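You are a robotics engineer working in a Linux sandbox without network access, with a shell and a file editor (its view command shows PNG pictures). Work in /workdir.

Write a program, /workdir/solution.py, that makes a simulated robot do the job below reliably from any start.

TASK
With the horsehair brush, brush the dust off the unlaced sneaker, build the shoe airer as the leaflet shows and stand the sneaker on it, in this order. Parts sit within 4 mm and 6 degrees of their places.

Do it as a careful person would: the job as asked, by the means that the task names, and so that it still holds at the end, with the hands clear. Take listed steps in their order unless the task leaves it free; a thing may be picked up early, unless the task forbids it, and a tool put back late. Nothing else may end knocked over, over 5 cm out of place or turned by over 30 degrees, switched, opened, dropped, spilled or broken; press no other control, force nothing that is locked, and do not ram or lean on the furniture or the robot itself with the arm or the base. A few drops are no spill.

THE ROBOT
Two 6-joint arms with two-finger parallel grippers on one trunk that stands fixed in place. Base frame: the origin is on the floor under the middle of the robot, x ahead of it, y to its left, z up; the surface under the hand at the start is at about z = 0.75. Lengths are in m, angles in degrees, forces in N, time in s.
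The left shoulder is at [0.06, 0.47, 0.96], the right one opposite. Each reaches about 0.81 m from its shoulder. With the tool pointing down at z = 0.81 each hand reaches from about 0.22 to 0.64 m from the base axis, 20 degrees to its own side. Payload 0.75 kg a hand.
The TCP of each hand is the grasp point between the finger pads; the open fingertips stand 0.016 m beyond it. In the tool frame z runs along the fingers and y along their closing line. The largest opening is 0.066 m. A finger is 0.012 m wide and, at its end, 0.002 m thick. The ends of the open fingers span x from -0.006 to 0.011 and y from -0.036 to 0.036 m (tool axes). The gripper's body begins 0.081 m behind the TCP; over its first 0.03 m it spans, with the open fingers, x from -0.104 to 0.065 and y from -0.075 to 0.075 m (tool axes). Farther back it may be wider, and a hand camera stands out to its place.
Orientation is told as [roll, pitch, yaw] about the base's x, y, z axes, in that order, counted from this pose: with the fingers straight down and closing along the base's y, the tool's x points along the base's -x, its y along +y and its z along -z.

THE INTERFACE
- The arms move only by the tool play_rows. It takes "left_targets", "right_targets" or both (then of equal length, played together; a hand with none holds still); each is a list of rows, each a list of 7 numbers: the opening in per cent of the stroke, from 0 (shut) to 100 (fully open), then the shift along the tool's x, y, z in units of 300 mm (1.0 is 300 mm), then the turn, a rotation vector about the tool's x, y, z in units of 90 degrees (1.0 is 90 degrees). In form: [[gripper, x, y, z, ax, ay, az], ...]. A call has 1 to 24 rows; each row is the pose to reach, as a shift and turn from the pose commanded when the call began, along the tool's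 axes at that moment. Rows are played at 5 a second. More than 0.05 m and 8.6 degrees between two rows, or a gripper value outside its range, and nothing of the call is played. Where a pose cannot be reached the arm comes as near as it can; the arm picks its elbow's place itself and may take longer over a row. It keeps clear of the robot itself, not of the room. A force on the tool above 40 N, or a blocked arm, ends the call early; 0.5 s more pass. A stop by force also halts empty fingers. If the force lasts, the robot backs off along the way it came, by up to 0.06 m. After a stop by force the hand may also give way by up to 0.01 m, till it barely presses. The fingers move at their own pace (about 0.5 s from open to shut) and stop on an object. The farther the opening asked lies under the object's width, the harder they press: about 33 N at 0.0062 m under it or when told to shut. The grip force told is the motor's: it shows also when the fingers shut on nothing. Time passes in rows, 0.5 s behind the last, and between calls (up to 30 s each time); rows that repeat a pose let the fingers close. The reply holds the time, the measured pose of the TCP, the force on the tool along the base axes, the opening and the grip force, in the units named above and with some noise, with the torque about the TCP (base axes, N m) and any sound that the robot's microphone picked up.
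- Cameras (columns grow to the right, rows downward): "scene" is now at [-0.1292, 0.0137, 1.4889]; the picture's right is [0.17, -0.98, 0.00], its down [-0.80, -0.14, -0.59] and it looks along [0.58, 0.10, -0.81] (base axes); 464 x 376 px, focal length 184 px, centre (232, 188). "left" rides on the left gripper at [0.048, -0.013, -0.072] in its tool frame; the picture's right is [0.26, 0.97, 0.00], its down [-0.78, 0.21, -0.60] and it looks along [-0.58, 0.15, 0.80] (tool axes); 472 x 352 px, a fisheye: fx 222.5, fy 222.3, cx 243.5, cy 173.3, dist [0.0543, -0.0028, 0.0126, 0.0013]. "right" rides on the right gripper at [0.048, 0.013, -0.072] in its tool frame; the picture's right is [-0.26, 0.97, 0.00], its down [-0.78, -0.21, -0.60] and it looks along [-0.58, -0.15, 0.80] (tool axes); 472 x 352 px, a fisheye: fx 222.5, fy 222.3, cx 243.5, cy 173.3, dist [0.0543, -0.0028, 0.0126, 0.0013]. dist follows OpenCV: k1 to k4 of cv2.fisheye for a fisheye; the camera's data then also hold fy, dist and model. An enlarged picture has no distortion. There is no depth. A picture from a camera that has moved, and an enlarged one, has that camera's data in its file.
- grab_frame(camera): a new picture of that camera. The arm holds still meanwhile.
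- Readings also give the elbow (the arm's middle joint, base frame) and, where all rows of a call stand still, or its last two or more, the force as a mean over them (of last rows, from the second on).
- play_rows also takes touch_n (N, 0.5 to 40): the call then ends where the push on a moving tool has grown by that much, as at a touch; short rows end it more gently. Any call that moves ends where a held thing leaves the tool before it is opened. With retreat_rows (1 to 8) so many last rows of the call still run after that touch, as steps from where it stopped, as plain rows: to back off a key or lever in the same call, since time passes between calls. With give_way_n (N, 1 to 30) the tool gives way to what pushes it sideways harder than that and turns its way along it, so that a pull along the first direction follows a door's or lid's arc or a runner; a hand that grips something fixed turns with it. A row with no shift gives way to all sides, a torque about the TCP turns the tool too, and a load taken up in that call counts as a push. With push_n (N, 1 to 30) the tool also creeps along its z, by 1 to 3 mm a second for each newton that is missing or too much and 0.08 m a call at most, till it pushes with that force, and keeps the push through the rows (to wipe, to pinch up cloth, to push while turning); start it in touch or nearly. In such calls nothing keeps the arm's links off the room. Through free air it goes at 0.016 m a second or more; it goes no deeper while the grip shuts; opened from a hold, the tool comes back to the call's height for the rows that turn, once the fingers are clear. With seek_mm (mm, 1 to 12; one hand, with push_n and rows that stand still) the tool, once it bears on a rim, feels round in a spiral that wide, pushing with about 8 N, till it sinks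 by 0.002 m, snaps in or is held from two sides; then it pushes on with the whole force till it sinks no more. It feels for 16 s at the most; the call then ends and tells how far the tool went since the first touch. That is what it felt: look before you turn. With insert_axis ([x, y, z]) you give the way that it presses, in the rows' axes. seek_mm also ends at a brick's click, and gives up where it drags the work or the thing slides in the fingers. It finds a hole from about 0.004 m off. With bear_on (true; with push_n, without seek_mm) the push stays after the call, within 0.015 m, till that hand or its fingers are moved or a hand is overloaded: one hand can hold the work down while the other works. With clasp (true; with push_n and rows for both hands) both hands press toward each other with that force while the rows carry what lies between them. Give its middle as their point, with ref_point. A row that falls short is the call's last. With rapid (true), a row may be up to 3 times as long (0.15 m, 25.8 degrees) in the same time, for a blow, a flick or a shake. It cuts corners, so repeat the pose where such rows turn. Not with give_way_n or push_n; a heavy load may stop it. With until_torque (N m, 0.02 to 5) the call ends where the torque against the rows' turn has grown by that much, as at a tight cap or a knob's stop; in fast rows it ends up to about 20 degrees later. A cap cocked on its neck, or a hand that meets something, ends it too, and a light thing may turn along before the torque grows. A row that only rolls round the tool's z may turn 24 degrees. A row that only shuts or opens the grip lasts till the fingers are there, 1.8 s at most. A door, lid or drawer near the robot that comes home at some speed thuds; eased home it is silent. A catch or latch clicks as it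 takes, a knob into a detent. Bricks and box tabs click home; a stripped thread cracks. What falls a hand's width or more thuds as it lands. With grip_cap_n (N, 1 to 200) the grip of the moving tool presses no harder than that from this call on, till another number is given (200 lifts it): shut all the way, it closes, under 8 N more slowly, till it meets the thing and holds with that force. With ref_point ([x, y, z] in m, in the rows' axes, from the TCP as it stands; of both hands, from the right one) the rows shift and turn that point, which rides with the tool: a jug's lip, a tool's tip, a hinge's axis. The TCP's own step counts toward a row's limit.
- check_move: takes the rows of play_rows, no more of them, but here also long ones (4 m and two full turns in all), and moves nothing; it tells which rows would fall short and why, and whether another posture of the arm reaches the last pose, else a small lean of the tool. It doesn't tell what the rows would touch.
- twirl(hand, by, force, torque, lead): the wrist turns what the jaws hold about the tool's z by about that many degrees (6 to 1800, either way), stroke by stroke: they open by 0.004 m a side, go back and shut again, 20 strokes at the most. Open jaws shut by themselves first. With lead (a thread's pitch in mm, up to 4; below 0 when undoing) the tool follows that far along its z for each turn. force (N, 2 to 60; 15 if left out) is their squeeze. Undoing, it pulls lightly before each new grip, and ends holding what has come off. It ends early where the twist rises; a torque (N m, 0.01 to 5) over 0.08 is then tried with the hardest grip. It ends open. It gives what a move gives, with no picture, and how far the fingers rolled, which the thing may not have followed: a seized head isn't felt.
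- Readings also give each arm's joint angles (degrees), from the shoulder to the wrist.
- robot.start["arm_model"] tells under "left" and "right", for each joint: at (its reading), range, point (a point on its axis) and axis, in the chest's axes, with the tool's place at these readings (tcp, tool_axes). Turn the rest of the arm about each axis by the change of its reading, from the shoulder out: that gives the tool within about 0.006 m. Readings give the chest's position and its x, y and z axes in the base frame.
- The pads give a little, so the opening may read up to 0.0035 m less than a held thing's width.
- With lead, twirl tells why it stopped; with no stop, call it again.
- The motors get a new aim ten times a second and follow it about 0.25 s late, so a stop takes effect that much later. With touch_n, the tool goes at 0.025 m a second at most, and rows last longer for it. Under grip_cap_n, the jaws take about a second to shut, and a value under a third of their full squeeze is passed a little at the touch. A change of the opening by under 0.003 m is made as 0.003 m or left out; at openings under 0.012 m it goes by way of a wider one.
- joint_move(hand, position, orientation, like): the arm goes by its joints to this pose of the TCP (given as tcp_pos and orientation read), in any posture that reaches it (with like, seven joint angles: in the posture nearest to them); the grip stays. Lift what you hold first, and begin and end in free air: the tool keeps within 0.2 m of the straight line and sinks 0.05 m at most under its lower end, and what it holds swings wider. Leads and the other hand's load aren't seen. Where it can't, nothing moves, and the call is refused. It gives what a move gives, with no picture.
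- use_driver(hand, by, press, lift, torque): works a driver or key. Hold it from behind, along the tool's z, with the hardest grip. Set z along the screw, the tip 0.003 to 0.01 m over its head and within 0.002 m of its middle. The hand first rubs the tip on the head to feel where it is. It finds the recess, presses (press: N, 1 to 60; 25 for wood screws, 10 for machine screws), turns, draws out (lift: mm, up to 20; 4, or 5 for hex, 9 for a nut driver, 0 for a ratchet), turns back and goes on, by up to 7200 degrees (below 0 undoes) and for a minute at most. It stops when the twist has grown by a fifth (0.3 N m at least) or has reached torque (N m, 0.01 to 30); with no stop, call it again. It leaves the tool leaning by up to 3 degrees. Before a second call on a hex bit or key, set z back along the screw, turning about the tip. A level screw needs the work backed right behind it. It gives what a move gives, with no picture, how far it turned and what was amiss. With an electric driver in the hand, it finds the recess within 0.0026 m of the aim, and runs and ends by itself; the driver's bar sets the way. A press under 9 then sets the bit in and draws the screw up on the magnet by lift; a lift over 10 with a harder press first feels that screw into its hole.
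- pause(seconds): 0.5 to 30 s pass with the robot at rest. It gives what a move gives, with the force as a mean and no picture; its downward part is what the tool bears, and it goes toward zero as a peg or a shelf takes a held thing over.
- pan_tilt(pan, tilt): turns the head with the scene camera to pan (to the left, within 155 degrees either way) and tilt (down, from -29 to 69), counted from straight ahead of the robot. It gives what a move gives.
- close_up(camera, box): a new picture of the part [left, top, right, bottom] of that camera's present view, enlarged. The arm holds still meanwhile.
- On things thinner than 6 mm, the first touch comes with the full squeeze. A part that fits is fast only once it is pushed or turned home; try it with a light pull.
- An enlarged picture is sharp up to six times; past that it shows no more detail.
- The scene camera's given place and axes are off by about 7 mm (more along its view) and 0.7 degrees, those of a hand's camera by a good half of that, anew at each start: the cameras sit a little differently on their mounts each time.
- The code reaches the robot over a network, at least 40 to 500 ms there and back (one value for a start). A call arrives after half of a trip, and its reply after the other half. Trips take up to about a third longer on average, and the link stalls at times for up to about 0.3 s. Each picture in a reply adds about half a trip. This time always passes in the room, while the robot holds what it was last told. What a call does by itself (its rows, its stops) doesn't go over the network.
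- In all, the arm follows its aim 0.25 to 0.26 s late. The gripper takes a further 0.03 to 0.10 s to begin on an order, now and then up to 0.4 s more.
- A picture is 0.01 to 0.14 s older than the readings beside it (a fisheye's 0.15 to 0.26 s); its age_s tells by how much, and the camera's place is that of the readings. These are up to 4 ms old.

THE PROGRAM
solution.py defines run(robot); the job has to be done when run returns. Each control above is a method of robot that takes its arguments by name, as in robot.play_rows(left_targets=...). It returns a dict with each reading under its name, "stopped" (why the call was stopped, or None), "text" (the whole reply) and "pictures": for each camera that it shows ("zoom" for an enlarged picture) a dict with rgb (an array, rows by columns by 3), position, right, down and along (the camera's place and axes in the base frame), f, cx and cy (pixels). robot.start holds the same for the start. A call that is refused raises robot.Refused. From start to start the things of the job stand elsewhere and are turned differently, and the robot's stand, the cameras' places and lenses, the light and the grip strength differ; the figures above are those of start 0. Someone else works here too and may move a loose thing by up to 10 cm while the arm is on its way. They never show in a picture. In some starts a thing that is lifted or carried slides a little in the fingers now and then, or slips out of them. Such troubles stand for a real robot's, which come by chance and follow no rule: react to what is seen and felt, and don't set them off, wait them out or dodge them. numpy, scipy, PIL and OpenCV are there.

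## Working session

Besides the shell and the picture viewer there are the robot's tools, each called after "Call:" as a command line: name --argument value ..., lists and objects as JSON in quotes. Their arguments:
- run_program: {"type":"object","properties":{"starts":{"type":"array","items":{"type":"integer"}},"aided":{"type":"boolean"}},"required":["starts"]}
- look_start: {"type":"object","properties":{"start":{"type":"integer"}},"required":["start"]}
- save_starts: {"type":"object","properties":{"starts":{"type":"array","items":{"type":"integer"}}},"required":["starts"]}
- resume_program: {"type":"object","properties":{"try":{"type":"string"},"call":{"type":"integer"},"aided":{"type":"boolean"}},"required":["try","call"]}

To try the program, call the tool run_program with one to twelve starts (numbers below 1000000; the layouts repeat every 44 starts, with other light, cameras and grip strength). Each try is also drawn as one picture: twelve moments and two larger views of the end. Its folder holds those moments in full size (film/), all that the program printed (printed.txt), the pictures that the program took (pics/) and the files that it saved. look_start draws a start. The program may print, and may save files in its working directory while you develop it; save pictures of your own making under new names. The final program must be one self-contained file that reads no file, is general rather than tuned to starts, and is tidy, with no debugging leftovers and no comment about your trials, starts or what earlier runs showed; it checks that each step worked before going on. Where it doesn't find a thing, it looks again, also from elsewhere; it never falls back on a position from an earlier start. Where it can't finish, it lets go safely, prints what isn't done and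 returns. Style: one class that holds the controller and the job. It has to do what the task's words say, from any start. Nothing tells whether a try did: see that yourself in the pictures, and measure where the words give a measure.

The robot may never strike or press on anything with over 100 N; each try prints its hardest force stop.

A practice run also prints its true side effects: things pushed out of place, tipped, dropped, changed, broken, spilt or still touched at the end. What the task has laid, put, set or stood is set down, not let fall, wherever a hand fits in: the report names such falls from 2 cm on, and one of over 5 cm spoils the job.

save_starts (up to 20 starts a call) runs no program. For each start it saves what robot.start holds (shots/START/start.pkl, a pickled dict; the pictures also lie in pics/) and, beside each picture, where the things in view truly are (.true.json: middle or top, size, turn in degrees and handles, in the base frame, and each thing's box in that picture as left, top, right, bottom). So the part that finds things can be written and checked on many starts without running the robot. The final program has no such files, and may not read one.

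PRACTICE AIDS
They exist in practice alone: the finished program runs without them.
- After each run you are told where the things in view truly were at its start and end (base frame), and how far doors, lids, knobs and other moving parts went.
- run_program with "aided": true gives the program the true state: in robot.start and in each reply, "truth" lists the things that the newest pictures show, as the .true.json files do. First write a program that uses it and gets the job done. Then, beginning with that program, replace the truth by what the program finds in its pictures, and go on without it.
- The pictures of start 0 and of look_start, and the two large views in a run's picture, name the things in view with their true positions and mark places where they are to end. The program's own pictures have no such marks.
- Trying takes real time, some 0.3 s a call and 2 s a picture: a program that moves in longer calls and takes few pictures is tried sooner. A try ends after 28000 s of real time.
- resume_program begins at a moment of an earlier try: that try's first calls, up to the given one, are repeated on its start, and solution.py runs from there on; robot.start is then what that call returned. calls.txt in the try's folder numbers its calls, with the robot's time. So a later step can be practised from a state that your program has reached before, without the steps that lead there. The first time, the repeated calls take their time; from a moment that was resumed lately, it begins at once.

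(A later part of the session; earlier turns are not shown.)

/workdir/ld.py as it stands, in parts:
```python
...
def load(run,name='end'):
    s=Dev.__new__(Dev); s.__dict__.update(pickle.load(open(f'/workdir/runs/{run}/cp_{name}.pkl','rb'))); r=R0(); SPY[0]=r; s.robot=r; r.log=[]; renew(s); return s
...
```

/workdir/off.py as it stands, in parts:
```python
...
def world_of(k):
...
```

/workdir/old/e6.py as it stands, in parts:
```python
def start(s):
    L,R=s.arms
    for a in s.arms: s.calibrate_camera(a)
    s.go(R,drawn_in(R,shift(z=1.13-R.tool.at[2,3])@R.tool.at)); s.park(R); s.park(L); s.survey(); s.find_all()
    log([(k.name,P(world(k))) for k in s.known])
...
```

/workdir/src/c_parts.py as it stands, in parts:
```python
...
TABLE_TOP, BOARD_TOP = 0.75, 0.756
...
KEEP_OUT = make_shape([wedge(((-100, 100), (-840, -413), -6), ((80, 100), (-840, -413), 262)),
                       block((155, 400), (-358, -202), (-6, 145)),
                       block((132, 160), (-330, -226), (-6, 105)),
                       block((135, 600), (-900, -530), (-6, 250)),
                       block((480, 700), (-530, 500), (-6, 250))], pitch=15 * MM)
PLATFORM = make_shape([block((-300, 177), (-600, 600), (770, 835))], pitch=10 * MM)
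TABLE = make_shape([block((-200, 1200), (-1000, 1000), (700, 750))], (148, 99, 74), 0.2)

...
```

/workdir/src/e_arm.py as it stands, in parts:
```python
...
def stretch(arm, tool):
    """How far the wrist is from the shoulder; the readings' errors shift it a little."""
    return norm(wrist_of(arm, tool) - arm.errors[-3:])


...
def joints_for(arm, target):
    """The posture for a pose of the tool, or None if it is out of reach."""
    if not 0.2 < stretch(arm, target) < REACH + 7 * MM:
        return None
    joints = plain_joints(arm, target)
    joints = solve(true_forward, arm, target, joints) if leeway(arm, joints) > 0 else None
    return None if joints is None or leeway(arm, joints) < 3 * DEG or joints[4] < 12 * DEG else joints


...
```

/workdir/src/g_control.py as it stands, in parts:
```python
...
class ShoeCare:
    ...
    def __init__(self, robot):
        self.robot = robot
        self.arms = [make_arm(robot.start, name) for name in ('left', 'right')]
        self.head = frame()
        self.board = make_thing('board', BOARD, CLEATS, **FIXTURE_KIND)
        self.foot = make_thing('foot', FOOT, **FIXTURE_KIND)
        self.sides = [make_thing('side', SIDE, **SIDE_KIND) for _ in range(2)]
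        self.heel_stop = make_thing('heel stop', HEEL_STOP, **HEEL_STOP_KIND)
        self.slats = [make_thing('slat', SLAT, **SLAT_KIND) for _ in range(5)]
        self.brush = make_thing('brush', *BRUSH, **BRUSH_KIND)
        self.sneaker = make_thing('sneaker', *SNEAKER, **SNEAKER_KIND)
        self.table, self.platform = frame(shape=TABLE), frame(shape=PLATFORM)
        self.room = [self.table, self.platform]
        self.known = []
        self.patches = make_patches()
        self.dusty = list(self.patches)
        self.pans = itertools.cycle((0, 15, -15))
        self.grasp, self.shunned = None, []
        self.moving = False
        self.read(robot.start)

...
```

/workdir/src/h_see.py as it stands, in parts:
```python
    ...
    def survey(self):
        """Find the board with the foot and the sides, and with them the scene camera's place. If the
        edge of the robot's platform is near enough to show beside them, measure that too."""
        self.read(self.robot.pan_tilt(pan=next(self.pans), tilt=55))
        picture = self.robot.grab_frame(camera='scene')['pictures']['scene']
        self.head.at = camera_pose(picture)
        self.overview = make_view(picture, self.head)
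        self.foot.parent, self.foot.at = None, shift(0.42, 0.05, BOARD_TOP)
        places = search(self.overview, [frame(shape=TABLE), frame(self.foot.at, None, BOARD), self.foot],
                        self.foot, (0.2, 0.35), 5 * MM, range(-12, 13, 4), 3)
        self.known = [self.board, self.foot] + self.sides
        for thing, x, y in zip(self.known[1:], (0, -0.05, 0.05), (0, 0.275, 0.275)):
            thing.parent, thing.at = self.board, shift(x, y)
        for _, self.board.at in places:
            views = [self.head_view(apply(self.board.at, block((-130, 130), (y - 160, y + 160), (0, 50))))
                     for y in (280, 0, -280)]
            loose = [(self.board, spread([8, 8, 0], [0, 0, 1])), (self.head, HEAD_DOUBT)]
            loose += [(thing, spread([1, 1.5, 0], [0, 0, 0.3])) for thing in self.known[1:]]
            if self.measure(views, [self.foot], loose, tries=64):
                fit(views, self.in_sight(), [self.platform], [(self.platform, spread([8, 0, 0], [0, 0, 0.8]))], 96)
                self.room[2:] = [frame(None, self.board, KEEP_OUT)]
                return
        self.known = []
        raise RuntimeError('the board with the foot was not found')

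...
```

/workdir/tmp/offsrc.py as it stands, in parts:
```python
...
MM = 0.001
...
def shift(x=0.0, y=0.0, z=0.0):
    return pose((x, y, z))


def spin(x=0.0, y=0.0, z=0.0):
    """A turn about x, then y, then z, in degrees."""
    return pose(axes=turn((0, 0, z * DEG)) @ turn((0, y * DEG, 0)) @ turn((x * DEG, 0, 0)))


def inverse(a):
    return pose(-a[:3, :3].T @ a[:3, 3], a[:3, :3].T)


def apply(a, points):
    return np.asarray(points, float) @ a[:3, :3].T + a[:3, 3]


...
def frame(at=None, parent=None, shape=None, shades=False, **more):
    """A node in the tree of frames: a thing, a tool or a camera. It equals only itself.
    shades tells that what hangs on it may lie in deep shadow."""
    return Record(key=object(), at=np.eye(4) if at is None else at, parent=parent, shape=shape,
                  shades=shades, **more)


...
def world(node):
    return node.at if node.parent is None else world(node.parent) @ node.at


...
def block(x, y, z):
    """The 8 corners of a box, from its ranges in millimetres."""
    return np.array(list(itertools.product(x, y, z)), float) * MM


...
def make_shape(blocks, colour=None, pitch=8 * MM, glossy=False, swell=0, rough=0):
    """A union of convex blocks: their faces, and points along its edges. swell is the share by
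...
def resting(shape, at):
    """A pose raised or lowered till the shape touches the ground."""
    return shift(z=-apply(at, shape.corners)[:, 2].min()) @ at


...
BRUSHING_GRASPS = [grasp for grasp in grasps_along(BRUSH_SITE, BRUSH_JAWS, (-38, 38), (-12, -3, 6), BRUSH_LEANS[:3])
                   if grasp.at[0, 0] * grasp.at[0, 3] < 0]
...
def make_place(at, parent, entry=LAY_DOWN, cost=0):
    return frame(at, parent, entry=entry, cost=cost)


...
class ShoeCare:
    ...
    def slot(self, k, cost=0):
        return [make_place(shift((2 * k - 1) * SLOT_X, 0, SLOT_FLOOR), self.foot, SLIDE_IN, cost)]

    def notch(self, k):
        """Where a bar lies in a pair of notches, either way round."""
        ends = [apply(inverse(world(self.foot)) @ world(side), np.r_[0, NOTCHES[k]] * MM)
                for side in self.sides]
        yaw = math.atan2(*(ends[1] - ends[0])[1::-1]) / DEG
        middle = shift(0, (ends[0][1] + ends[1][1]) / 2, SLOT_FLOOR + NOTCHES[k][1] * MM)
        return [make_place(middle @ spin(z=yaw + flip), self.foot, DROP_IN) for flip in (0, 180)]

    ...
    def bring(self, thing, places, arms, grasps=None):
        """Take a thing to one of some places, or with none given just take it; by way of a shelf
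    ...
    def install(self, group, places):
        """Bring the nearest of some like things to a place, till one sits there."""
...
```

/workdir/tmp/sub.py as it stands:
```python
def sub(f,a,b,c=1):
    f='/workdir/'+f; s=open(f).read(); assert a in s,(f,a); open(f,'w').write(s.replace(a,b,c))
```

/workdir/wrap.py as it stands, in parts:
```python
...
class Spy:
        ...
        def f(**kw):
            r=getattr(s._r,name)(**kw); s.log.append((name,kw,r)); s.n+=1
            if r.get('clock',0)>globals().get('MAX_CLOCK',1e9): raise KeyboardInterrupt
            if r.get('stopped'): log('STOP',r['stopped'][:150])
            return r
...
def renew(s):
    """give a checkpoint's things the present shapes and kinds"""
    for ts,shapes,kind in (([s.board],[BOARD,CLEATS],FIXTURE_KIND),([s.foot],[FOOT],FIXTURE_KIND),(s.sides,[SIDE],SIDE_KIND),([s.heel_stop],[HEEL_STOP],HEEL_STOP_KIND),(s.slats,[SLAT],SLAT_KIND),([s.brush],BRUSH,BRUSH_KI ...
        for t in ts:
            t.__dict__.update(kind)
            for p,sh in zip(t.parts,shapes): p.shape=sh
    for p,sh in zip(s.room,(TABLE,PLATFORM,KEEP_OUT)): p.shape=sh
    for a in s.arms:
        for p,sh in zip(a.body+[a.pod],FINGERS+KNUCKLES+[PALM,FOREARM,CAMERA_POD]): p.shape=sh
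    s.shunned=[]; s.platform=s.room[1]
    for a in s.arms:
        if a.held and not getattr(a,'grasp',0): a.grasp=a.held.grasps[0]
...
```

```bash
cd /workdir && cat src/i_handle.py
```

```text
    # ------------------------------------------------------------ places

    def slot(self, k, cost=0):
        return [make_place(shift((2 * k - 1) * SLOT_X, 0, SLOT_FLOOR), self.foot, SLIDE_IN, cost)]

    def notch(self, k):
        """Where a bar lies in a pair of notches, either way round."""
        ends = [apply(inverse(world(self.foot)) @ world(side), np.r_[0, NOTCHES[k]] * MM)
                for side in self.sides]
        yaw = math.atan2(*(ends[1] - ends[0])[1::-1]) / DEG
        middle = shift(0, (ends[0][1] + ends[1][1]) / 2, SLOT_FLOOR + NOTCHES[k][1] * MM)
        return [make_place(middle @ spin(z=yaw + flip), self.foot, DROP_IN) for flip in (0, 180)]

    def perch(self):
        """Where the sneaker stands: toe up the slope of the slats, heel at the heel stop."""
        return [make_place(shift(0, -33.6 * MM, 72.9 * MM) @ spin(y=-7.85, z=-90), self.foot, BACK_IN)]

    def brush_places(self):
        """Where the brush was, and near enough to that for a hand that hardly reaches."""
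        home = world(self.brush.home)
        return self.vacant(self.brush, [
            make_place(shift(x, y) @ home, None, [step @ lean for step in LAY_DOWN],
                       cost + math.hypot(x, y) / 0.01)
            for x, y in ((0, 0), (-0.012, 0), (-0.025, 0), (-0.015, -0.02), (-0.015, 0.02))
            for cost, lean in BRUSH_LEANS[:5]])

    def shelves(self, thing):
        """Where a thing may wait for another hand or another grasp."""
        if thing is self.sneaker:
            return self.vacant(thing, [
                make_place(shift(x, y, TABLE_TOP - BOARD_TOP) @ spin(z=yaw), self.board, cost=5 * (x - y + 0.05))
                for x in (0.19, 0.22) for y in (0.14, 0.18, 0.22) for yaw in (-105, -90, -75, 75, 90, 105)])
        if thing is self.brush:
            return self.vacant(thing, [make_place(shift(0, y, SLOT_FLOOR) @ spin(z=yaw), self.foot)
                                       for y in (-0.06, 0, 0.06) for yaw in (-110, -90, -70, 70, 90, 110)],
                               [self.board, self.foot])
        if thing in self.sides:
            return self.slot(self.sides.index(thing), cost=5)
        flat = [make_place(shift(-0.02, -0.175) @ spin(z=yaw), self.board) for yaw in (0, 180)]
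        return self.vacant(thing, flat + [place for k in range(1, 6) for place in self.notch(k)],
                           [self.board] + self.sides)

    def vacant(self, thing, places, supports=()):
        """The places at which a thing is clear of all others, and of the brush's own place."""
        others = [other for other in self.known if other is not thing and other not in supports]
        if self.brush.home and thing is not self.brush:
            others.append(frame(None, self.brush.home, self.brush.shape))
        return [place for place in places if all(
            distance(frame(None, place, part.shape), other, 9 * MM) > 8 * MM
            for part in thing.parts[:2] for other in others)]

    # ------------------------------------------------------------ planning

    def strain(self, arm, thing, grasp, at, taking=False):
        """The cost of having a hand open round a thing at a pose; infinite if it can't be there.
        In taking it, the hand has to keep clear of the thing, too."""
        tool = at @ grasp.at
        above = backed_off(tool, 0.045)
        joints = joints_for(arm, tool) if within_reach(arm, tool) and within_reach(arm, above) else None
        if joints is None or leeway(arm, joints) < 6 * DEG or joints_for(arm, above) is None:
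            return math.inf
        before = arm.held, thing.parent, thing.at
        arm.held, thing.parent, thing.at = None, None, at if taking else shift(z=-1)
        room = self.clearance(arm, joints, grasp.gape, [self.table, self.board] + thing.parts, 15 * MM)
        arm.held, thing.parent, thing.at = before
        if room < 2 * MM:
            return math.inf
        return 30 * MM / room - 2 + max(0, stretch(arm, tool) - 0.57) / 0.015 + abs(joints[5]) / 2

    def holds(self, thing, start, arms, grasps):
        """The ways to get hold of a thing at a pose, or where it is if none is given. Each comes
        with the least that it can cost, the cheapest first."""
        for arm in arms:
            if start is None and arm.held is thing:
                return [(0, arm, Record(at=inverse(arm.hold.at @ thing.at), gape=arm.grasp.gape, leans=[]))]
        free = [arm for arm in arms if arm.held is None or arm.held is thing]
        return sorted(((grasp.cost + 2 * self.shunned.count(grasp), arm, grasp)
                       for arm in free for grasp in (thing.grasps if grasps is None else grasps)), key=lambda way: way[0])

    def plan(self, thing, places, arms, grasps=None, start=None):
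        """The cheapest way for one hand to take a thing to one of some places, or just to take it."""
        best = Record(cost=math.inf, place=None)
        holds, start = self.holds(thing, start, arms, grasps), world(thing) if start is None else start
        goals = [(place, world(place) @ place.entry[-1])
                 for place in sorted(places, key=COST) if place.cost < math.inf]
        for least, arm, grasp in holds:
            near = [(place, goal) for place, goal in goals if within_reach(arm, goal @ grasp.at)]
            if places and not (near and least + near[0][0].cost < best.cost - 0.5):
                continue
            cost, lean = math.inf if grasp.leans else 0, None
            for more, tilt in grasp.leans:
                if least + more < min(cost, best.cost - 0.5):
                    total = least + more + self.strain(arm, thing, grasp, start @ tilt, taking=True)
                    cost, lean = (total, tilt) if total < cost else (cost, lean)
            for place, goal in near or [(None, None)]:
                total = cost
                if place and cost + place.cost < best.cost - 0.5:
                    total += place.cost + self.strain(arm, thing, grasp, goal)
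                    total += norm(turn_of(goal @ inverse(start))) / 3
                elif place:
                    break
                if total < best.cost:
                    best = Record(cost=total, arm=arm, grasp=grasp, lean=lean, place=place)
        return best

    # ------------------------------------------------------------ handling

    def watch(self, arm, thing):
        """Measure a thing that a hand is about to take."""
        self.steady()
        view = self.view_of(thing, 40 * MM) if thing is self.sneaker else self.hand_view(arm)
        level = spread([2, 2, 0.3], [0.2, 0.2, 1.5])
        tests = [(level, 0.68, 1), (level, 0.72, 3)] if world(thing)[2, 2] > 0.9995 else [(ASLANT, 0.72, 1)]
        if not any(self.measure([view], [thing], [(thing, doubt)], arm, *test)
                   for doubt, *test in tests + [(ASLANT, 0.75, 2)]):
            raise RuntimeError('the %s is not where it was' % thing.name)

    def watch_load(self, arm, place=None):
        """Measure how a thing sits in the fingers, and where the hand and the airer are.
        Returns the last picture."""
        thing = arm.held
        self.steady()
        self.check_load(arm)
        views = [] if thing is self.sneaker else [self.hand_view(arm)]
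        if place or thing in (self.sneaker, self.brush):
            views.append(self.view_of(thing, 30 * MM if place else 5 * MM))
        things, loose = [thing], [(arm.hold, thing.play)]
        if place and place.parent is self.foot:
            things.append(self.foot)
            loose.append((self.foot, spread([1, 1, 0], [0, 0, 0.4])))
        hold = arm.hold.at
        guesses = [(0, 1)] + [(swing, 4) for swing in (0, 20, -20, 40, -40)]
        for least, count in ((0.75, 6), (0.62, 6), (0.52, 2)):
            for swing, wider in guesses[:count]:
                arm.hold.at = spin(y=swing) @ hold
                if self.measure(views, things, loose, arm, least, wider):
                    return views[-1]
        raise RuntimeError('the %s has shifted in the fingers' % thing.name)

    def check_load(self, arm):
        if not has_hold(arm):
            raise RuntimeError('the %s is not in the fingers' % arm.held.name)

    def tool_for(self, arm, at):
        """The tool's pose that brings a hand's load to a pose."""
        return at @ inverse(arm.hold.at @ arm.held.at)

    def pick(self, thing, way):
        """Take a thing from where it lies, or from the other hand."""
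        arm, grasp, other = way.arm, way.grasp, self.partner(way.arm)
        self.grasp, arm.grasp, arm.opening = grasp, grasp, grasp.gape

        def above(height):
            return backed_off(world(thing) @ way.lean @ grasp.at, height)

        self.travel(arm, drawn_in(arm, above(grasp.depth + 0.03)))
        self.watch(arm, thing)
        self.go(arm, above(grasp.depth + 0.008), pace=10 * MM)
        self.watch(arm, thing)
        self.go(arm, above(grasp.depth + 0.002), above(0), pace=6 * MM)
        if norm(gap(arm.tool.at, above(0))[:3]) > 3 * MM:
            self.go(arm, above(0))
        if norm(gap(arm.tool.at, above(0))[:3]) < 6 * MM:
            # The fingers centre the thing between them; what is off along their faces stays.
            arm.hold.at = moved(np.eye(4), gap(np.eye(4), inverse(arm.tool.at) @ above(0)) * (1, 0, 1, 0, 1, 0))
            self.grip(arm, 0, 2)
        if not has_hold(arm):
            self.withdraw(arm)
            raise RuntimeError('the fingers did not close on the %s' % thing.name)
        back = rolled_back(way.lean, arm.width) if thing is self.brush else np.eye(4)
        axes = pose(axes=world(thing)[:3, :3])
        arm.origin = make_place(thing.at, thing.parent, [axes.T @ step @ axes @ way.lean @ back for step in DROP_IN])
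        arm.held, thing.parent, thing.at = thing, arm.hold, inverse(grasp.at) @ back
        thing.home = thing.home or arm.origin
        if other.held is thing:
            arm.origin, other.held = other.origin, None
            self.withdraw(other)
        self.lift(arm, 0.03)
        self.check_load(arm)

    def put(self, arm, place):
        """Lower the load into a place, and let go once it is down."""
        thing = arm.held

        def way_in(aside=0):
            return [self.tool_for(arm, world(place) @ shift(aside, aside) @ step) for step in place.entry]

        self.travel(arm, drawn_in(arm, shift(z=0.025) @ way_in()[0]))
        for aside in np.array([0, 0, 1, -1, 0, 1.8, -1.8]) * MM:
            self.watch_load(arm, place)
            self.go(arm, way_in(aside)[0])
            self.watch_load(arm, place)
            self.go(arm, *way_in(aside)[1:], pace=3.5 * MM)
            self.watch_load(arm, place)
            if misplaced(thing, world(place) @ place.entry[-1])[2] < 1.8 * thing.slack:
                return self.release(arm, place)
            self.lift(arm, 0.03)
        raise RuntimeError('the %s does not go into its place' % thing.name)

    def withdraw(self, arm):
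        self.grip(arm, arm.grasp.gape)
        self.go(arm, drawn_in(arm, backed_off(arm.tool.at, arm.grasp.depth + 0.02)), pace=10 * MM)
        self.park(arm)

    def release(self, arm, place):
        thing, arm.held = arm.held, None
        thing.parent, thing.at = place.parent, place.at
        self.withdraw(arm)
        self.refresh(thing)

    def carry(self, thing, way):
        if way.cost == math.inf:
            self.shunned.append(thing)
            raise RuntimeError('no hand can take the %s where it is to go' % thing.name)
        if way.arm.held is not thing:
            self.pick(thing, way)
        if way.place:
            self.put(way.arm, way.place)

    def relay(self, thing, places, arms, grasps=None):
        """The cheapest way to a shelf from which one of the given hands can take a thing on."""
        shelves = self.shelves(thing)
        for shelf in shelves:
            shelf.cost += 4 + self.plan(thing, places, arms, grasps, world(shelf)).cost
        return self.plan(thing, shelves, self.arms) if shelves else Record(cost=math.inf)

    def hand_over(self, giver, grasps):
        """Hold a load aslant between the arms and take it with the other hand, which is returned."""
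        thing, taker, best = giver.held, self.partner(giver), Record(cost=math.inf)
        self.watch_load(giver)
        for x, y, heading, lean in itertools.product((0.3, 0.4), (-0.08, 0.08), range(0, 360, 30), (-45, 45)):
            tool = shift(x, y, 0.93) @ spin(x=lean, z=heading) @ DOWN
            joints = joints_for(giver, tool) if within_reach(giver, tool) else None
            if joints is not None and self.clearance(giver, joints, giver.width) > 20 * MM:
                set_body(giver, joints, giver.width)
                way = self.plan(thing, [], [taker], grasps, world(thing))
                set_body(giver, giver.joints, giver.width)
                way.cost, way.tool = way.cost + effort(giver, joints), tool
                best = min(best, way, key=COST)
        if best.cost < math.inf:
            self.travel(giver, best.tool)
            self.settle(giver)
            self.watch_load(giver)
        self.carry(thing, best)
        return taker

    def stand_up(self, thing, places):
        """Take a toppled thing to one of some places: from hand to hand, a quarter turn each time."""
        takings = {arm.name: [grasp for grasp in thing.takings if any(
            self.strain(arm, thing, grasp, world(place) @ place.entry[-1]) < math.inf for place in places)]
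            for arm in self.arms}
        way = self.plan(thing, [], [self.partner(arm) for arm in self.arms if takings[arm.name]], thing.rescues)
        self.carry(thing, way)
        arm = self.hand_over(way.arm, BRUSH_ON_SIDE) if way.grasp in BRUSH_ON_BACK else way.arm
        arm = self.hand_over(arm, takings[self.partner(arm).name])
        self.watch_load(arm)
        self.carry(thing, self.plan(thing, places, [arm]))

    def bring(self, thing, places, arms, grasps=None):
        """Take a thing to one of some places, or with none given just take it; by way of a shelf
        if one grasp can hardly do that."""
        if all(arm.held is not thing for arm in self.arms):
            self.refresh(thing)
            if toppled(thing):
                self.stand_up(thing, places + self.shelves(thing))
                if sits(thing, places):
                    return None
        way = self.plan(thing, places, arms, grasps)
        relay = self.relay(thing, places, arms, grasps) if way.cost > 10 else way
        if relay.cost < way.cost:
            self.carry(thing, relay)
            way = self.plan(thing, places, arms, grasps)
        self.carry(thing, way)
        return way
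```

```bash
cd /workdir && cat src/j_brush.py src/k_job.py src/z_run.py
```

```text
    # ------------------------------------------------------------ brushing

    def brush_tool(self, at, brush, patch, k, offset):
        """The right tool's pose with the bristles at a patch's kth point, or off it along the
        patch's axes, for a pose of the sneaker."""
        return self.tool_for(self.arms[1], at @ shift(*patch.points[k] + patch.axes @ offset) @ brush)

    def brush_choices(self, patch):
        """The best ways to hold the brush to a patch that keep the hands apart."""
        left, right = self.arms
        choices = []
        for brush in brush_poses(patch, np.sign(self.tool_for(right, np.eye(4))[0, 3])):
            tools = [self.brush_tool(world(self.sneaker), brush.at, patch, *end) for end in STROKE_ENDS]
            if all(distance(frame(tool, None, PALM), part, 20 * MM) > 15 * MM
                   for tool in tools for part in left.body[:-1] + self.sneaker.parts):
                choices.append(brush)
        return sorted(choices, key=COST)[:8]

    def stations(self, patch):
        """Where to hold the sneaker, low over the foot and with a patch in the scene camera's view,
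        and how to hold the brush to that patch."""
        facing, brushes = spin(z=-math.atan2(*patch.axes[1::-1, 2]) / DEG), self.brush_choices(patch)
        for tilt, heading in itertools.product((0, 15, 30), range(150, 286, 15)):
            turned = spin(y=-tilt, z=heading) @ facing
            middle = world(self.foot)[:3, 3] - (0, 0, apply(turned, self.sneaker.corners)[:, 2].min())
            shown = unit(self.head.at[:3, 3] - middle) @ apply(turned, patch.axes[:, 2])
            cost = tilt / 30 + abs(heading - 210) / 90 + 12 * max(0, 0.55 - shown)
            for x, y, z, brush in itertools.product((-0.04, 0.03, 0.1), (-0.04, 0.03, 0.1),
                                                    (0.045, 0.075, 0.11, 0.15), brushes):
                yield Record(at=shift(*middle + (x, y, z)) @ turned, brush=brush.at, postures=[],
                             cost=cost + brush.cost + 15 * z)

    def reaches(self, patch, way):
        """Whether the hands reach all of a patch; adds their postures and efforts to the way."""
        left, right = self.arms
        way.joints = joints_for(left, self.tool_for(left, way.at))
        if way.joints is None:
            return False
        for end in (*STROKE_ENDS, (-1, STAND_OFF)):
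            way.postures.append(joints_for(right, self.brush_tool(way.at, way.brush, patch, *end)))
            if way.postures[-1] is None or np.ptp(way.postures, axis=0).max() > 0.6:
                return False
        way.cost += effort(left, way.joints) + max(effort(right, joints) for joints in way.postures) - 2.3
        return True

    def has_room(self, patch, way):
        """Whether both hands can get to their poses and have room there."""
        left, right = self.arms
        if self.clearance(left, way.joints, left.width) < 15 * MM:
            return False
        set_body(left, way.joints, left.width)
        free = (all(self.clearance(right, posture, right.width, self.sneaker.parts) > 10 * MM
                    for posture in way.postures)
                and self.route(right, true_forward(right, way.postures[-1])[0], (0, 30 * MM, 12 * MM)))
        set_body(left, left.joints, left.width)
        return free and self.route(left, self.tool_for(left, way.at))

    def station(self, patch):
        """The easiest way to have both hands at a patch."""
        ways = sorted(self.stations(patch), key=COST)
        while ways:
            way = ways.pop(0)
            if way.postures:
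                if self.has_room(patch, way):
                    return way
            elif self.reaches(patch, way):
                bisect.insort(ways, way, key=COST)
        raise RuntimeError('the brush does not reach a part of the sneaker')

    def rub(self, patch, brush, depth):
        """Run the bristles to and fro over a patch, then take the brush away. Both arms give way
        to the push, so after each round the strokes are shifted by what they have missed."""
        right, at, offset = self.arms[1], world(self.sneaker), np.array([0, 0, -depth])
        clear = self.brush_tool(at, brush, patch, -1, STAND_OFF)
        self.travel(right, clear)
        self.check_load(right)
        for _ in range(3):
            tools = [self.brush_tool(at, brush, patch, k, offset) for k in range(len(patch.points))]
            planned = self.go(right, *tools, pace=20 * MM)
            reached = (inverse(world(self.sneaker)) @ world(self.brush) @ inverse(brush))[:3, 3]
            missed = (patch.points[-1] - reached) @ patch.axes[:, 1]
            offset[1] = np.clip(offset[1] + 0.8 * missed, -8 * MM, 14 * MM)
            right.joints = planned  # lest the servo make up for the push
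        self.go(right, clear, pace=20 * MM)
        self.rest_brush()

    def rest_brush(self):
        """Hold the brush out of the way and side-on to the scene camera, and measure it."""
        right, spot = self.arms[1], apply(world(self.board), (-0.02, -0.29, 0.17))
        sight = spot - self.head.at[:3, 3]
        self.travel(right, drawn_in(right, pose(spot) @ spin(z=math.atan2(sight[0], -sight[1]) / DEG) @ DOWN))
        self.watch_load(right)

    def hues(self, patch):
        """How blue the spots of a patch look; not a number where they don't show plain leather.
        The dust is beige, so this grows as it comes off."""
        view = self.watch_load(self.arms[0])
        colours = np.log(cv2.GaussianBlur(view.rgb, (0, 0), 1.5) + 1)
        hues, square = colours[..., 2] - colours[..., 0], np.ones((7, 7))
        steep = cv2.morphologyEx(np.dstack([hues, colours[..., 1] / 4]), cv2.MORPH_GRADIENT, square)
        hues[(steep.max(2) > 0.07) | (view.rgb.mean(2) < 70)] = np.nan
        hues = sample(hues, project(view, apply(world(self.sneaker), patch.spots))[0])
        return np.where(hues > np.fmax.reduce(hues, None) - 0.15, hues, np.nan)

    def clean(self, patch):
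        """Brush a patch, each time more firmly, till its hue has changed much at once, or has
        changed and changes no more."""
        if any(loosened(arm.hold.at) for arm in self.arms):
            raise RuntimeError('the brush or the sneaker has slid in the fingers')
        left, way = self.arms[0], self.station(patch)
        self.travel(left, self.tool_for(left, way.at))
        self.settle(left)
        hues = self.hues(patch)
        for depth in (8, 10, 13):
            self.rub(patch, way.brush, depth * MM)
            before, hues = hues, self.hues(patch)
            changes = (hues - before)[np.isfinite(hues - before)]
            change = np.median(changes) if len(changes) > 5 else 0
            patch.gain += change
            if change > 0.026 or change < 0.006 and patch.gain > 0.012:
                break
        self.dusty.remove(patch)
    # ------------------------------------------------------------ the job

    def prepare(self):
        """Get the hands out of the way, find the things and calibrate cameras and arms."""
        for arm in self.arms[::-1]:
            self.calibrate_camera(arm)
            self.lift(arm, max(PARKED[arm.name][2, 3] - arm.tool.at[2, 3], 0), 25 * MM)
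            self.park(arm)
        self.survey()
        for group, centre, extent in ((self.slats, (0.01, -0.26, 0), (0.1, 0.13)),
                                      ([self.heel_stop], (0.01, -0.32, 0), (0.1, 0.1)),
                                      ([self.brush], (0.2, -0.1, 0), (0.1, 0.12)),
                                      ([self.sneaker], (0.25, 0.15, 0), (0.12, 0.16))):
            self.find(group, apply(world(self.board), centre), extent)
        for arm in self.arms:
            self.calibrate_arm(arm)

    def brush_sneaker(self):
        """The left hand holds the sneaker by one wall while the right one brushes the other side."""
        left, right = self.arms
        while self.dusty:
            if not right.held:
                self.bring(self.brush, [], [right], BRUSHING_GRASPS)
                self.rest_brush()
            sides = {patch.side for patch in self.dusty}
            grasps = [grasp for side in sides for grasp in PINCHES[-side]]
            if left.held:
                self.carry(self.sneaker, self.relay(self.sneaker, [], [left], grasps))
            grasp = self.bring(self.sneaker, [], [left], grasps).grasp
            self.watch_load(left)
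            for patch in [patch for patch in self.dusty if grasp in PINCHES[-patch.side]]:
                self.clean(patch)
        if left.held:
            self.carry(self.sneaker, self.relay(self.sneaker, self.perch(), [left]))
        if np.median([patch.gain for patch in self.patches]) < 0.008:
            raise RuntimeError('the sneaker looks as dusty as before')

    def return_brush(self):
        def is_back():
            offset = gap(world(self.brush), world(self.brush.home))
            return (self.brush in self.known and not self.arms[1].held
                    and norm(offset[:3]) < 0.04 and norm(offset[3:]) < 25 * DEG)

        if not is_back() and self.brush_places():
            self.bring(self.brush, self.brush_places(), self.arms)
        if not is_back():
            raise RuntimeError('the brush is not back in its place')

    def install(self, group, places):
        """Bring the nearest of some like things to a place, till one sits there."""
        for share in (0.7, 0.7, 0.7, 0.85, 1):
            if any(thing in self.known and sits(thing, places, share) for thing in group):
                return
            if share < 1:
                goal = world(places[0])[:3, 3]
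                nearest = min(group, key=lambda thing: norm(world(thing)[:3, 3] - goal) + self.shunned.count(thing))
                self.bring(nearest, places, self.arms)
        raise RuntimeError('the %s does not sit in its place' % group[0].name)

    def build_airer(self):
        """As the leaflet shows: the sides, the heel stop at their low end, and the five slats."""
        self.refresh(self.foot)
        for k in (1, 0):
            self.install([self.sides[k]], self.slot(k))
        self.install([self.heel_stop], self.notch(0))
        loose = list(self.slats)
        for k in range(1, 6):
            self.install(loose, self.notch(k))
            loose = [slat for slat in loose if not sits(slat, self.notch(k))]
        for bar in self.slats + [self.heel_stop]:
            self.refresh(bar)
            if not any(sits(bar, self.notch(k)) for k in range(6)):
                raise RuntimeError('the %s has left its notches' % bar.name)

    def stand_sneaker(self):
        self.install([self.sneaker], self.perch())

    def let_go(self, arm):
        """Set down what a hand holds, if need be without seeing it, and park the hand."""
        if arm.held and arm.width < 2.5 * MM:
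            attach(arm.held, None)
            self.known.remove(arm.held)
            arm.held = None
        if arm.held:
            thing = arm.held
            parts = [other for other in self.known if other not in (self.brush, self.sneaker)]
            places = self.vacant(thing, [arm.origin], parts) + self.shelves(thing)
            place = self.plan(thing, places, [arm]).place or arm.origin
            with contextlib.suppress(RuntimeError):
                self.put(arm, place)
            if arm.held:
                steps = [drawn_in(arm, self.tool_for(arm, world(place) @ step)) for step in place.entry]
                self.travel(arm, drawn_in(arm, shift(z=0.025) @ steps[0]))
                self.go(arm, *steps, pace=4 * MM)
                self.release(arm, place)
        self.park(arm)

    def recover(self):
        """After a mishap: empty and park both hands, and look at everything anew."""
        self.shunned.append(self.grasp)
        for arm in sorted(self.arms, key=lambda arm: bool(arm.held) and has_hold(arm)):
            load = arm.held
            self.let_go(arm)
            if load and load not in self.known:
                self.refresh(load)
        for thing in [thing for thing in self.known if thing is not self.board]:
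            with contextlib.suppress(RuntimeError):
                self.refresh(thing)

    def insist(self, step):
        """Do a step, which goes on from wherever it has got to. Returns the trouble, if it lasts."""
        for attempt in range(12):
            try:
                if attempt:
                    self.recover()
                return step()
            except (RuntimeError, self.robot.Refused) as error:
                trouble = str(error)
        return trouble

    def work(self):
        steps = {'finding the things': self.prepare, 'brushing the sneaker': self.brush_sneaker,
                 'putting the brush back': self.return_brush, 'building the airer': self.build_airer,
                 'standing the sneaker on the airer': self.stand_sneaker}
        for k, step in enumerate(steps.values()):
            trouble = self.insist(step)
            if trouble:
                for arm in self.arms:
                    with contextlib.suppress(RuntimeError, self.robot.Refused):
                        self.let_go(arm)
                print('Stopped, as %s. Not done: %s.' % (trouble, ', '.join(list(steps)[k:])))
                return
        print('The sneaker is brushed and stands on the airer.')


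def run(robot):
    ShoeCare(robot).work()
```

```bash
cd /workdir && cat mock.py mocks.sh off.py tmp/sv.py py; ls runs | tail -30
```

```text
# kinematic mock of the whole job: ./py mock.py layouts...
from off import *
import random
class Mock(ShoeCare):
    t=0; pics=0
    def drive(s,arm,path):
        s.t+=len(path)*.2+.8*(1+len(path)//24); arm.joints=path[-1]; set_body(arm,arm.joints,arm.width)
    def grip(s,arm,o,rows=3): s.t+=1.4; arm.opening=o; arm.width=o if o else s._w
    def settle(s,arm): s.t+=1
    def hand_view(s,arm): s.pics+=1; s.t+=.4
    def view_of(s,*a): s.pics+=1; s.t+=.4; return 1
    def measure(s,*a,**k): s.t+=.4; return True
    def hues(s,p): s.watch_load(s.arms[0]); p.n=getattr(p,'n',0)+1; return np.full(9,.03*(p.n>1))
    def pick(s,thing,way):
        s._w=sum(way.grasp.widths)/2 if thing is not s.sneaker else .008; way.arm.width=way.grasp.gape; g=way.grasp.at
        s.out.append('%s:%s%.0f'%(thing.name[:5],way.arm.name[0].upper(),way.cost)+('/lean%.0f'%(turn_of(way.lean)[0]/DEG) if abs(way.lean[1,2])>.01 else '')); super().pick(thing,way)
    def put(s,arm,place):
        s.out.append('>%.0f,%.0f'%tuple((inverse(world(s.board))@world(place))[:2,3]/MM)); super().put(arm,place)
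    def clean(s,p):
        super().clean(p); L=s.arms[0]
        if p.axes[2,2]>.35 and s.slip<22: s.slip+=4; L.hold.at=L.hold.at@L.held.at@shift(-.066,0,.075)@spin(y=4)@shift(.066,0,-.075)@inverse(L.held.at)
        if sum(q.side==p.side for q in s.dusty)==0: s.slip=0
def trial(k,steps,seed=None):
    s=world_of(k); s.__class__=Mock; s.out=[]; s.slip=0; t0=time.process_time()
    if seed is not None:
        r=np.random.default_rng(seed)
        for a in s.arms: a.errors[:6]=r.normal(size=6)*ERRORS[:6]; a.errors[-3:]=r.normal(size=3)*5*MM; put_arm(s,a,PARKED[a.name])
    have=[t for t in s.slats+[s.heel_stop] if t in s.known]
    for t,y in zip(s.slats+[s.heel_stop],(-.17,-.213,-.256,-.299,-.342,-.385)):
        if t not in s.known:
            for y in (-.385,-.342,-.299,-.256,-.213,-.17):
                t.at=world(s.board)@shift(0,y)
                if all(distance(t,o,.02)>.01 for o in have): break
            s.known.append(t); have.append(t)
    for st in steps:
        t1=s.t
        try:
            if st=='quick_brush': s.dusty=[p for i,p in enumerate(s.patches) if i in (8,20)]; [setattr(p,'gain',1) for p in s.patches]; s.brush_sneaker()
            else: getattr(s,st)()
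            s.out.append('[%.0fs]'%(s.t-t1))
        except RuntimeError as e:
            s.out.append('FAIL %s: %s'%(st,e)); s.out.append(' < '.join(f.name for f in traceback.extract_tb(e.__traceback__)[:0:-1])); pickle.dump({k:v for k,v in s.__dict__.items() if k!='robot'},open('/workdir/tmp/fail%d.pkl'%np.ravel(k)[0],'wb')); break
    print(k,' '.join(s.out),'cpu %.0f pics %d'%(time.process_time()-t0,s.pics),flush=True); return s
if __name__=='__main__':
    steps=[{'b':'brush_sneaker','q':'quick_brush','r':'return_brush','a':'build_airer','s':'stand_sneaker'}[c] for c in sys.argv[1]]
    for k in sys.argv[2:]:
        k=[int(x) for x in k.split(',')]; trial(k[0] if len(k)==1 else (k[0],k[1]*MM,k[2]*MM),steps,k[0])
#!/bin/bash
# mocks.sh steps layouts... (two processes)
cd /workdir; st=$1; shift; a=(); b=(); i=0
for k in "$@"; do if ((i++%2)); then b+=($k); else a+=($k); fi; done
timeout 560 ./py mock.py $st ${a[@]} > tmp/m0.txt 2>&1 &
sleep 1; timeout 560 ./py mock.py $st ${b[@]} > tmp/m1.txt 2>&1; wait; cat tmp/m0.txt tmp/m1.txt | sort -n | cut -c1-${W:-520}
# offline ShoeCare with things at their true places: s=world_of(layout)
import glob,json,pickle,sys,time,warnings; warnings.simplefilter("ignore")
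_src=''.join(open(f).read() for f in sorted(glob.glob('/workdir/src/[a-y]_*.py')))+open('/workdir/wrap.py').read()
open('/workdir/tmp/offsrc.py','w').write(_src); exec(compile(_src,'/workdir/tmp/offsrc.py','exec'))
class R0:
    n=0
def put_arm(s,arm,at):
    arm.joints=joints_for(arm,at); set_body(arm,arm.joints,arm.width)
def world_of(k):
    k,dx,dy=k if isinstance(k,tuple) else (k,0,0)
    r=R0(); r.start=pickle.load(open(f'/workdir/shots/{k}/start.pkl','rb')); SPY[0]=r; s=ShoeCare(r); T={}
    for f in sorted(glob.glob(f'/workdir/shots/{k}/pics/*.true.json'),key=lambda f:'scene' not in f):
        D={}
        for t in json.load(open(f))['things']: D.setdefault(t['name'],[]).append(t)
        for n,v in D.items():
            if len(v)>len(T.get(n,[])): T[n]=v
    for v in T.values():
        for t in v:
            if 'centre' in t: t['centre']=np.array(t['centre'])+(dx,dy,0)
    s.board.at=shift(*T['airer foot'][0]['centre'][:2],BOARD_TOP); s.known=[s.board,s.foot]+s.sides
    for t,x,y in zip(s.known[1:],(0,-.05,.05),(0,.275,.275)): t.parent,t.at=s.board,shift(x,y)
    s.head.at=shift(-.13,.01,1.49); s.room.append(frame(None,s.board,KEEP_OUT))
    for ts,n,o in ((s.slats,'airer slat',90),([s.heel_stop],'heel stop',90),([s.brush],'horsehair brush',0),([s.sneaker],'unlaced sneaker',0)):
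        for t,x in zip(ts,T.get(n,[])): t.at=shift(*x['centre'][:2],.756 if 'a' in n[:1] or n[:4]=='heel' else .75)@spin(z=x['yaw']+o); s.known.append(t)
    for a in s.arms: put_arm(s,a,PARKED[a.name])
    return s
def hold(arm,t,g): arm.held,t.parent,t.at,arm.hold.at,arm.grasp=t,arm.hold,inverse(g.at),np.eye(4),g; arm.width=arm.opening=g.widths[0]+.004
# replay survey (+finds) of logged runs with the present code
from off import *
import re
cv2.imwrite=lambda *a:0
class End(Exception): pass
class Fake:
    Refused=KeyError
    def __init__(s,LG,i): s.LG=LG; s.start=LG[0][2]; s.i=i
    def __getattr__(s,name):
        def f(**kw):
            s.i+=1
            if s.LG[s.i][0]!=name: raise End(name)
            return s.LG[s.i][2]
        return f
def true_things(k):
    T={}
    for t in json.load(open(f'/workdir/shots/{k%44}/pics/000_scene.true.json'))['things']: T.setdefault(t['name'],[]).append(t)
    return T
def surveyed(run):
    LG=pickle.load(open(f'/workdir/runs/{run}/log.pkl','rb')); i=[n for n,_,_ in LG].index('pan_tilt'); r=Fake(LG,i-1); s=ShoeCare(r); s.survey(); return s
if __name__=='__main__':
  for run in sys.argv[1:]:
    k=int(run.split('start')[1]); T=true_things(k); s=surveyed(run); f=np.array(T['airer foot'][0]['centre'])
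    old=open(f'/workdir/runs/{run}/dev.txt').read(); m=re.search(r'm foot OK \S+ (?:s\S+ )?\((\d+) (-?\d+)',old)
    r,w=LAST[0]
    print(run,k%44,(f[:2]/MM),'err',(((inverse(s.platform.at)@world(s.foot))[:2,3]-f[:2])/MM).round(1),'yaw %.2f'%yaw_of(inverse(s.platform.at)@world(s.foot)),'old',np.array(m.groups(),float)-f[:2]/MM if m else '',flush=True)
#!/bin/bash
cd /workdir; PYTHONPATH=$PYTHONPATH:/workdir python3 "$@"
024_start3
025_start44
025_start47
025_start56
025_start63
026_start100
026_start105
026_start88
026_start91
027_start136
027_start138
027_start142
027_start147
028_start133
028_start179
028_start187
028_start193
029_start223
029_start229
029_start231
029_start237
030_start100
030_start107
030_start61
030_start97
031_start20
031_start21
031_start22
031_start23
rp91
```

```bash
cd /workdir && cat x1.py x2.py; cat runs/031_start20/dev.txt | cut -c1-200 | grep -v '^#[0-9]*  m ' | tail -40; python3 - <<'E'
import pickle
s=pickle.load(open('shots/0/start.pkl','rb'))
import pprint; pprint.pprint(s['arm_model'])
E
```

```text
MAX_TROUBLES=4
def experiment(s,T):
    for step in (s.prepare,s.build_airer,s.stand_sneaker):
        t=s.insist(step)
        if t: print(t); return
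MAX_TROUBLES=4; MAX_CLOCK=2300
PH=[]
def photos(s,sts,tag):
    L=s.arms[0]; K=s.sneaker
    for k,at in enumerate(sts):
        try:
            s.travel(L,s.tool_for(L,at)); s.settle(L); v=s.watch_load(L)
            PH.append(dict(rgb=v.rgb.astype(np.uint8),f=v.f,centre=v.centre,at=inverse(world(K))@world(v.camera),tag=(tag,k,s._side)))
        except RuntimeError as e: log('no photo',e)
    pickle.dump(PH,open('ph.pkl','wb'))
_clean=Dev.clean
def clean(s,patch):
    ps=[p for p in s.patches if p.side==patch.side]
    if getattr(s,'_side',0)!=patch.side:
        s._side=patch.side; s._sts=[s.station(ps[k]).at for k in (-1,-3,-6,0)]; photos(s,s._sts,'before')
    _clean(s,patch)
    if not any(p in s.dusty for p in ps): photos(s,s._sts[::-1],'after'); checkpoint(s,'side%d'%patch.side)
Dev.clean=clean
def experiment(s,T):
    for step in (s.prepare,s.brush_sneaker,s.return_brush,s.build_airer,s.stand_sneaker):
        t=s.insist(step)
        if t: print(t); return
    print('done',s.clock())
#607   off place [ 4.   2.7  5.9  0.1 -0.1  1. ] F [-12   2  18]
#611 RELEASED sneaker off [ 1.   5.   0.   0.   0.  -2.3] misplaced [ 3.1 10.4  0. ]  t=1322
#611 CHECKPOINT return_brush
#611 PUT brush right (186 -119 -6.0 y80.4)
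#616   off place [ 3.4 -7.8 45.8 -6.2 -1.9  1.1] F [-10 -11   1]
#620   off place [-1.7 -1.8  9.8 -7.8  0.1  0.6] F [4 4 0]
#624   off place [ 3.2 -6.2  2.1 -7.1 -0.9  0.3] F [-1 -2  3]
#629 RELEASED brush off [ 1.6 -4.3  0.   0.   0.  -1.4] misplaced [2.1 5.6 0. ]  t=1347
#629 CHECKPOINT build_airer
#631 PICK side left cost 0.8 grasp [ -0.  -4.  52.   0.   0. -90.] lean 0 t=1347
#641  picked w=7.3
#641 PUT side left (58 -0 4.0 y0.0)
#645   off place [-3.8  5.1 56.2  3.4 -0.8  0. ] F [-4  8 -2]
#649   off place [ 3.6  5.8 31.2  3.2 -0.2  0.3] F [0 0 2]
#653   off place [-0.  -0.4  0.6 -0.   0.4  0.1] F [ 2 -2 11]
#657 RELEASED side off [ 0.2 -0.2  0.   0.   0.   0.2] misplaced [0.5 0.2 0. ]  t=1386
#658 TROUBLE RuntimeError('no hand can take the side where it is to go') carry<bring<install<build_airer t=1386
#658 CHECKPOINT t1
#658 RECOVER
#671 TROUBLE RuntimeError('no hand can take the side where it is to go') carry<bring<install<build_airer t=1386
#671 CHECKPOINT t2
#671 RECOVER
#684 TROUBLE RuntimeError('no hand can take the side where it is to go') carry<bring<install<build_airer t=1386
#684 CHECKPOINT t3
#684 RECOVER
#697 TROUBLE RuntimeError('no hand can take the side where it is to go') carry<bring<install<build_airer t=1386
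#697 CHECKPOINT t4
#697 RECOVER
#710 TROUBLE RuntimeError('no hand can take the side where it is to go') carry<bring<install<build_airer t=1386
#710 CHECKPOINT t5
#710 RECOVER
#723 TROUBLE RuntimeError('no hand can take the side where it is to go') carry<bring<install<build_airer t=1386
#723 CHECKPOINT t6
#723 RECOVER
#736 TROUBLE RuntimeError('no hand can take the side where it is to go') carry<bring<install<build_airer t=1386
#736 CHECKPOINT t7
#736 RECOVER
#749 TROUBLE RuntimeError('no hand can take the side where it is to go') carry<bring<install<build_airer t=1386
#749 CHECKPOINT t8
#749 CHECKPOINT end
{'left': {'at': [51.74, 15.57, 0.0, 78.74, -0.02, 86.65, 51.54],
          'axis': [[0.0, 0.0, -1.0],
                   [0.7852, 0.6192, 0.0],
                   [0.0, 0.0, 0.0],
                   [0.7852, 0.6192, 0.0],
                   [-0.6175, 0.783, 0.0753],
                   [0.7852, 0.6192, 0.0004],
                   [0.0101, -0.0134, 0.9999]],
          'point': [[0.06, 0.47, -0.048],
                    [0.06, 0.47, 0.0],
                    [0.06, 0.47, 0.0],
                    [0.1454, 0.3617, 0.273],
                    [0.2689, 0.2051, 0.2579],
                    [0.3306, 0.1268, 0.2504],
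                    [0.3296, 0.1282, 0.1457]],
          'range': [[-175.0, 175.0],
                    [-104.0, 70.0],
                    [0.0, 0.0],
                    [2.0, 178.0],
                    [-175.0, 175.0],
                    [-105.0, 126.0],
                    [-175.0, 175.0]],
          'slides': [False, False, False, False, False, False, False],
          'tcp': [0.3287, 0.1295, 0.0507],
          'tool_axes': [[-1.0, 0.0027, 0.0093],
                        [0.0028, 0.9999, 0.0134],
                        [-0.0093, 0.0134, -0.9999]]},
 'right': {'at': [52.47, 18.93, 0.0, 66.03, 0.02, 96.08, 52.16],
           'axis': [[0.0, 0.0, 1.0],
                    [-0.7931, 0.6091, 0.0],
                    [0.0, 0.0, 0.0],
                    [-0.7931, 0.6091, 0.0],
                    [0.6068, 0.79, 0.0878],
                    [-0.7931, 0.6091, 0.0003],
                    [-0.0113, -0.0143, -0.9998]],
           'point': [[0.06, -0.47, -0.0481],
                     [0.06, -0.47, 0.0],
                     [0.06, -0.47, 0.0],
                     [0.1536, -0.3481, 0.2645],
                     [0.275, -0.1901, 0.282],
                     [0.3356, -0.1111, 0.2908],
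                     [0.3345, -0.1126, 0.1861]],
           'range': [[-175.0, 175.0],
                     [-104.0, 70.0],
                     [0.0, 0.0],
                     [2.0, 178.0],
                     [-175.0, 175.0],
                     [-105.0, 126.0],
                     [-175.0, 175.0]],
           'slides': [False, False, False, False, False, False, False],
           'tcp': [0.3335, -0.114, 0.0911],
           'tool_axes': [[-0.9999, -0.0047, 0.0106],
                         [-0.0048, 0.9999, -0.0142],
                         [-0.0105, -0.0142, -0.9998]]}}
```

```bash
cd /workdir && cat > /tmp/e.py <<'E'
from sub import sub
sub('src/e_arm.py','if not 0.2 < stretch(arm, target)','if not 0.15 < stretch(arm, target)')
sub('src/c_parts.py',"TABLE = make_shape(","SHOULDERS = make_shape([block((0, 120), (y - 60, y + 60), (835, 1000)) for y in (-470, 470)], pitch=15 * MM)\nTABLE = make_shape(")
sub('src/g_control.py',"self.room = [self.table, self.platform]","self.room = [self.table, self.platform, frame(shape=SHOULDERS)]")
sub('src/h_see.py',"self.room[2:] = [","self.room[3:] = [")
sub('wrap.py',"zip(s.room,(TABLE,PLATFORM,KEEP_OUT))","zip(s.room[:2]+s.room[-1:],(TABLE,PLATFORM,KEEP_OUT))")
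E
PYTHONPATH=tmp python3 /tmp/e.py
cat > tmp/mtop.py <<'E'
# mock of toppled things: ./py tmp/mtop.py layout cases...
from mock import *
def case(k,name):
    s=world_of(k); s.__class__=Mock; s.out=[]; s.slip=0; t0=time.process_time(); r=np.random.default_rng(k)
    have=[t for t in s.slats+[s.heel_stop] if t in s.known]
    s.slats=[t for t in s.slats if t in s.known]
    def lay(t,rot,x,y,z=BOARD_TOP,yaw=None):
        yaw=r.uniform(0,360) if yaw is None else yaw
        at=resting(t,spin(z=yaw)@rot); c=apply(at,t.corners).mean(0)
        t.parent=None; t.at=shift(*world(s.board)[:2,3]+(x-c[0],y-c[1]),z)@at
        if t not in s.known: s.known.append(t)
        s.out.append('yaw%.0f'%yaw)
    def sides(): 
        for i in (0,1): s.sides[i].parent,s.sides[i].at=s.foot,s.slot(i)[0].at
    try:
        if name[:5]=='brush':
            s.brush.home=make_place(s.brush.at,None); x,y=(inverse(world(s.board))@s.brush.at)[:2,3]
            x,y,z={'0':(x,y,TABLE_TOP),'1':(0,0,BOARD_TOP+.004)}[name[-1]]
            lay(s.brush,spin(x=90 if name[5]=='s' else 180),x,y,z,None if name[-1]=='0' else r.uniform(60,120)); s.bring(s.brush,[],[s.arms[1]],BRUSHING_GRASPS)
        if name=='heel':
            sides(); lay(s.heel_stop,spin(x=90),0,-.18,yaw=r.uniform(-20,20)); s.known=[t for t in s.known if t not in s.slats]; s.install([s.heel_stop],s.notch(0))
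        if name=='side':
            lay(s.sides[1],spin(y=r.choice([90,-90])),0.0,0,BOARD_TOP+.004,yaw=r.uniform(-10,10)); s.install([s.sides[1]],s.slot(1))
        if name=='side2':
            lay(s.sides[1],spin(y=r.choice([90,-90])),0.0,.275,BOARD_TOP+.012,yaw=r.uniform(-5,5)); s.install([s.sides[1]],s.slot(1))
    except RuntimeError as e:
        s.out.append('FAIL %s'%(e)); s.out.append(' < '.join(f.name for f in traceback.extract_tb(e.__traceback__)[:0:-1]))
    print(k,name,' '.join(s.out),'t %.0f cpu %.0f'%(s.t,time.process_time()-t0),flush=True)
for k in sys.argv[1].split(','):
    for name in sys.argv[2:]: case(int(k),name)
E
(timeout 500 ./py tmp/mtop.py 3 brushs0 brushb0 brushs1 heel side side2 2>&1 | tail -20) & (sleep 1; timeout 500 ./py mock.py as 20 2>&1 | cut -c1-600; timeout 400 ./py tmp/mtop.py 6 brushs0 brushb0 heel side 2>&1 | tail) ; wait
```

```text
3 brushs0 yaw31 brush:R1 brush:L3 >0,-60 brush:R1 t 80 cpu 1
3 brushb0 yaw31 brush:R1 brush:L3 brush:R2 >0,0 brush:R1 t 111 cpu 2
3 brushs1 yaw65 brush:R5 brush:L5 >0,0 brush:R1 t 89 cpu 1
3 heel yaw-17 heel :R3 heel :L2 >0,110 t 69 cpu 1
3 side yaw-5 FAIL no hand can take the side where it is to go carry < stand_up < bring < install t 1 cpu 0
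3 side2 yaw-3 FAIL no hand can take the side where it is to go carry < stand_up < bring < install t 1 cpu 0
20 side:L1 >58,0 side:L12 >-58,0 heel :R18/lean-24 >0,22 heel :L1 >0,110 slat:L11/lean-10 >0,66 slat:R2 >0,22 slat:R2 >0,-22 slat:R2 >0,-66 slat:R3/lean-10 >0,-110 [318s] sneak:L8 >0,-34 [33s] cpu 28 pics 103
6 brushs0 yaw194 brush:R4 brush:L2 >0,0 brush:R2 t 82 cpu 1
6 brushb0 yaw194 brush:R5 brush:L2 brush:R2 >0,-60 brush:R1 t 118 cpu 2
6 heel yaw2 heel :R3 heel :L3 >0,-66 heel :L1 >0,110 t 102 cpu 1
6 side yaw-3 FAIL no hand can take the side where it is to go carry < stand_up < bring < install t 1 cpu 0
```

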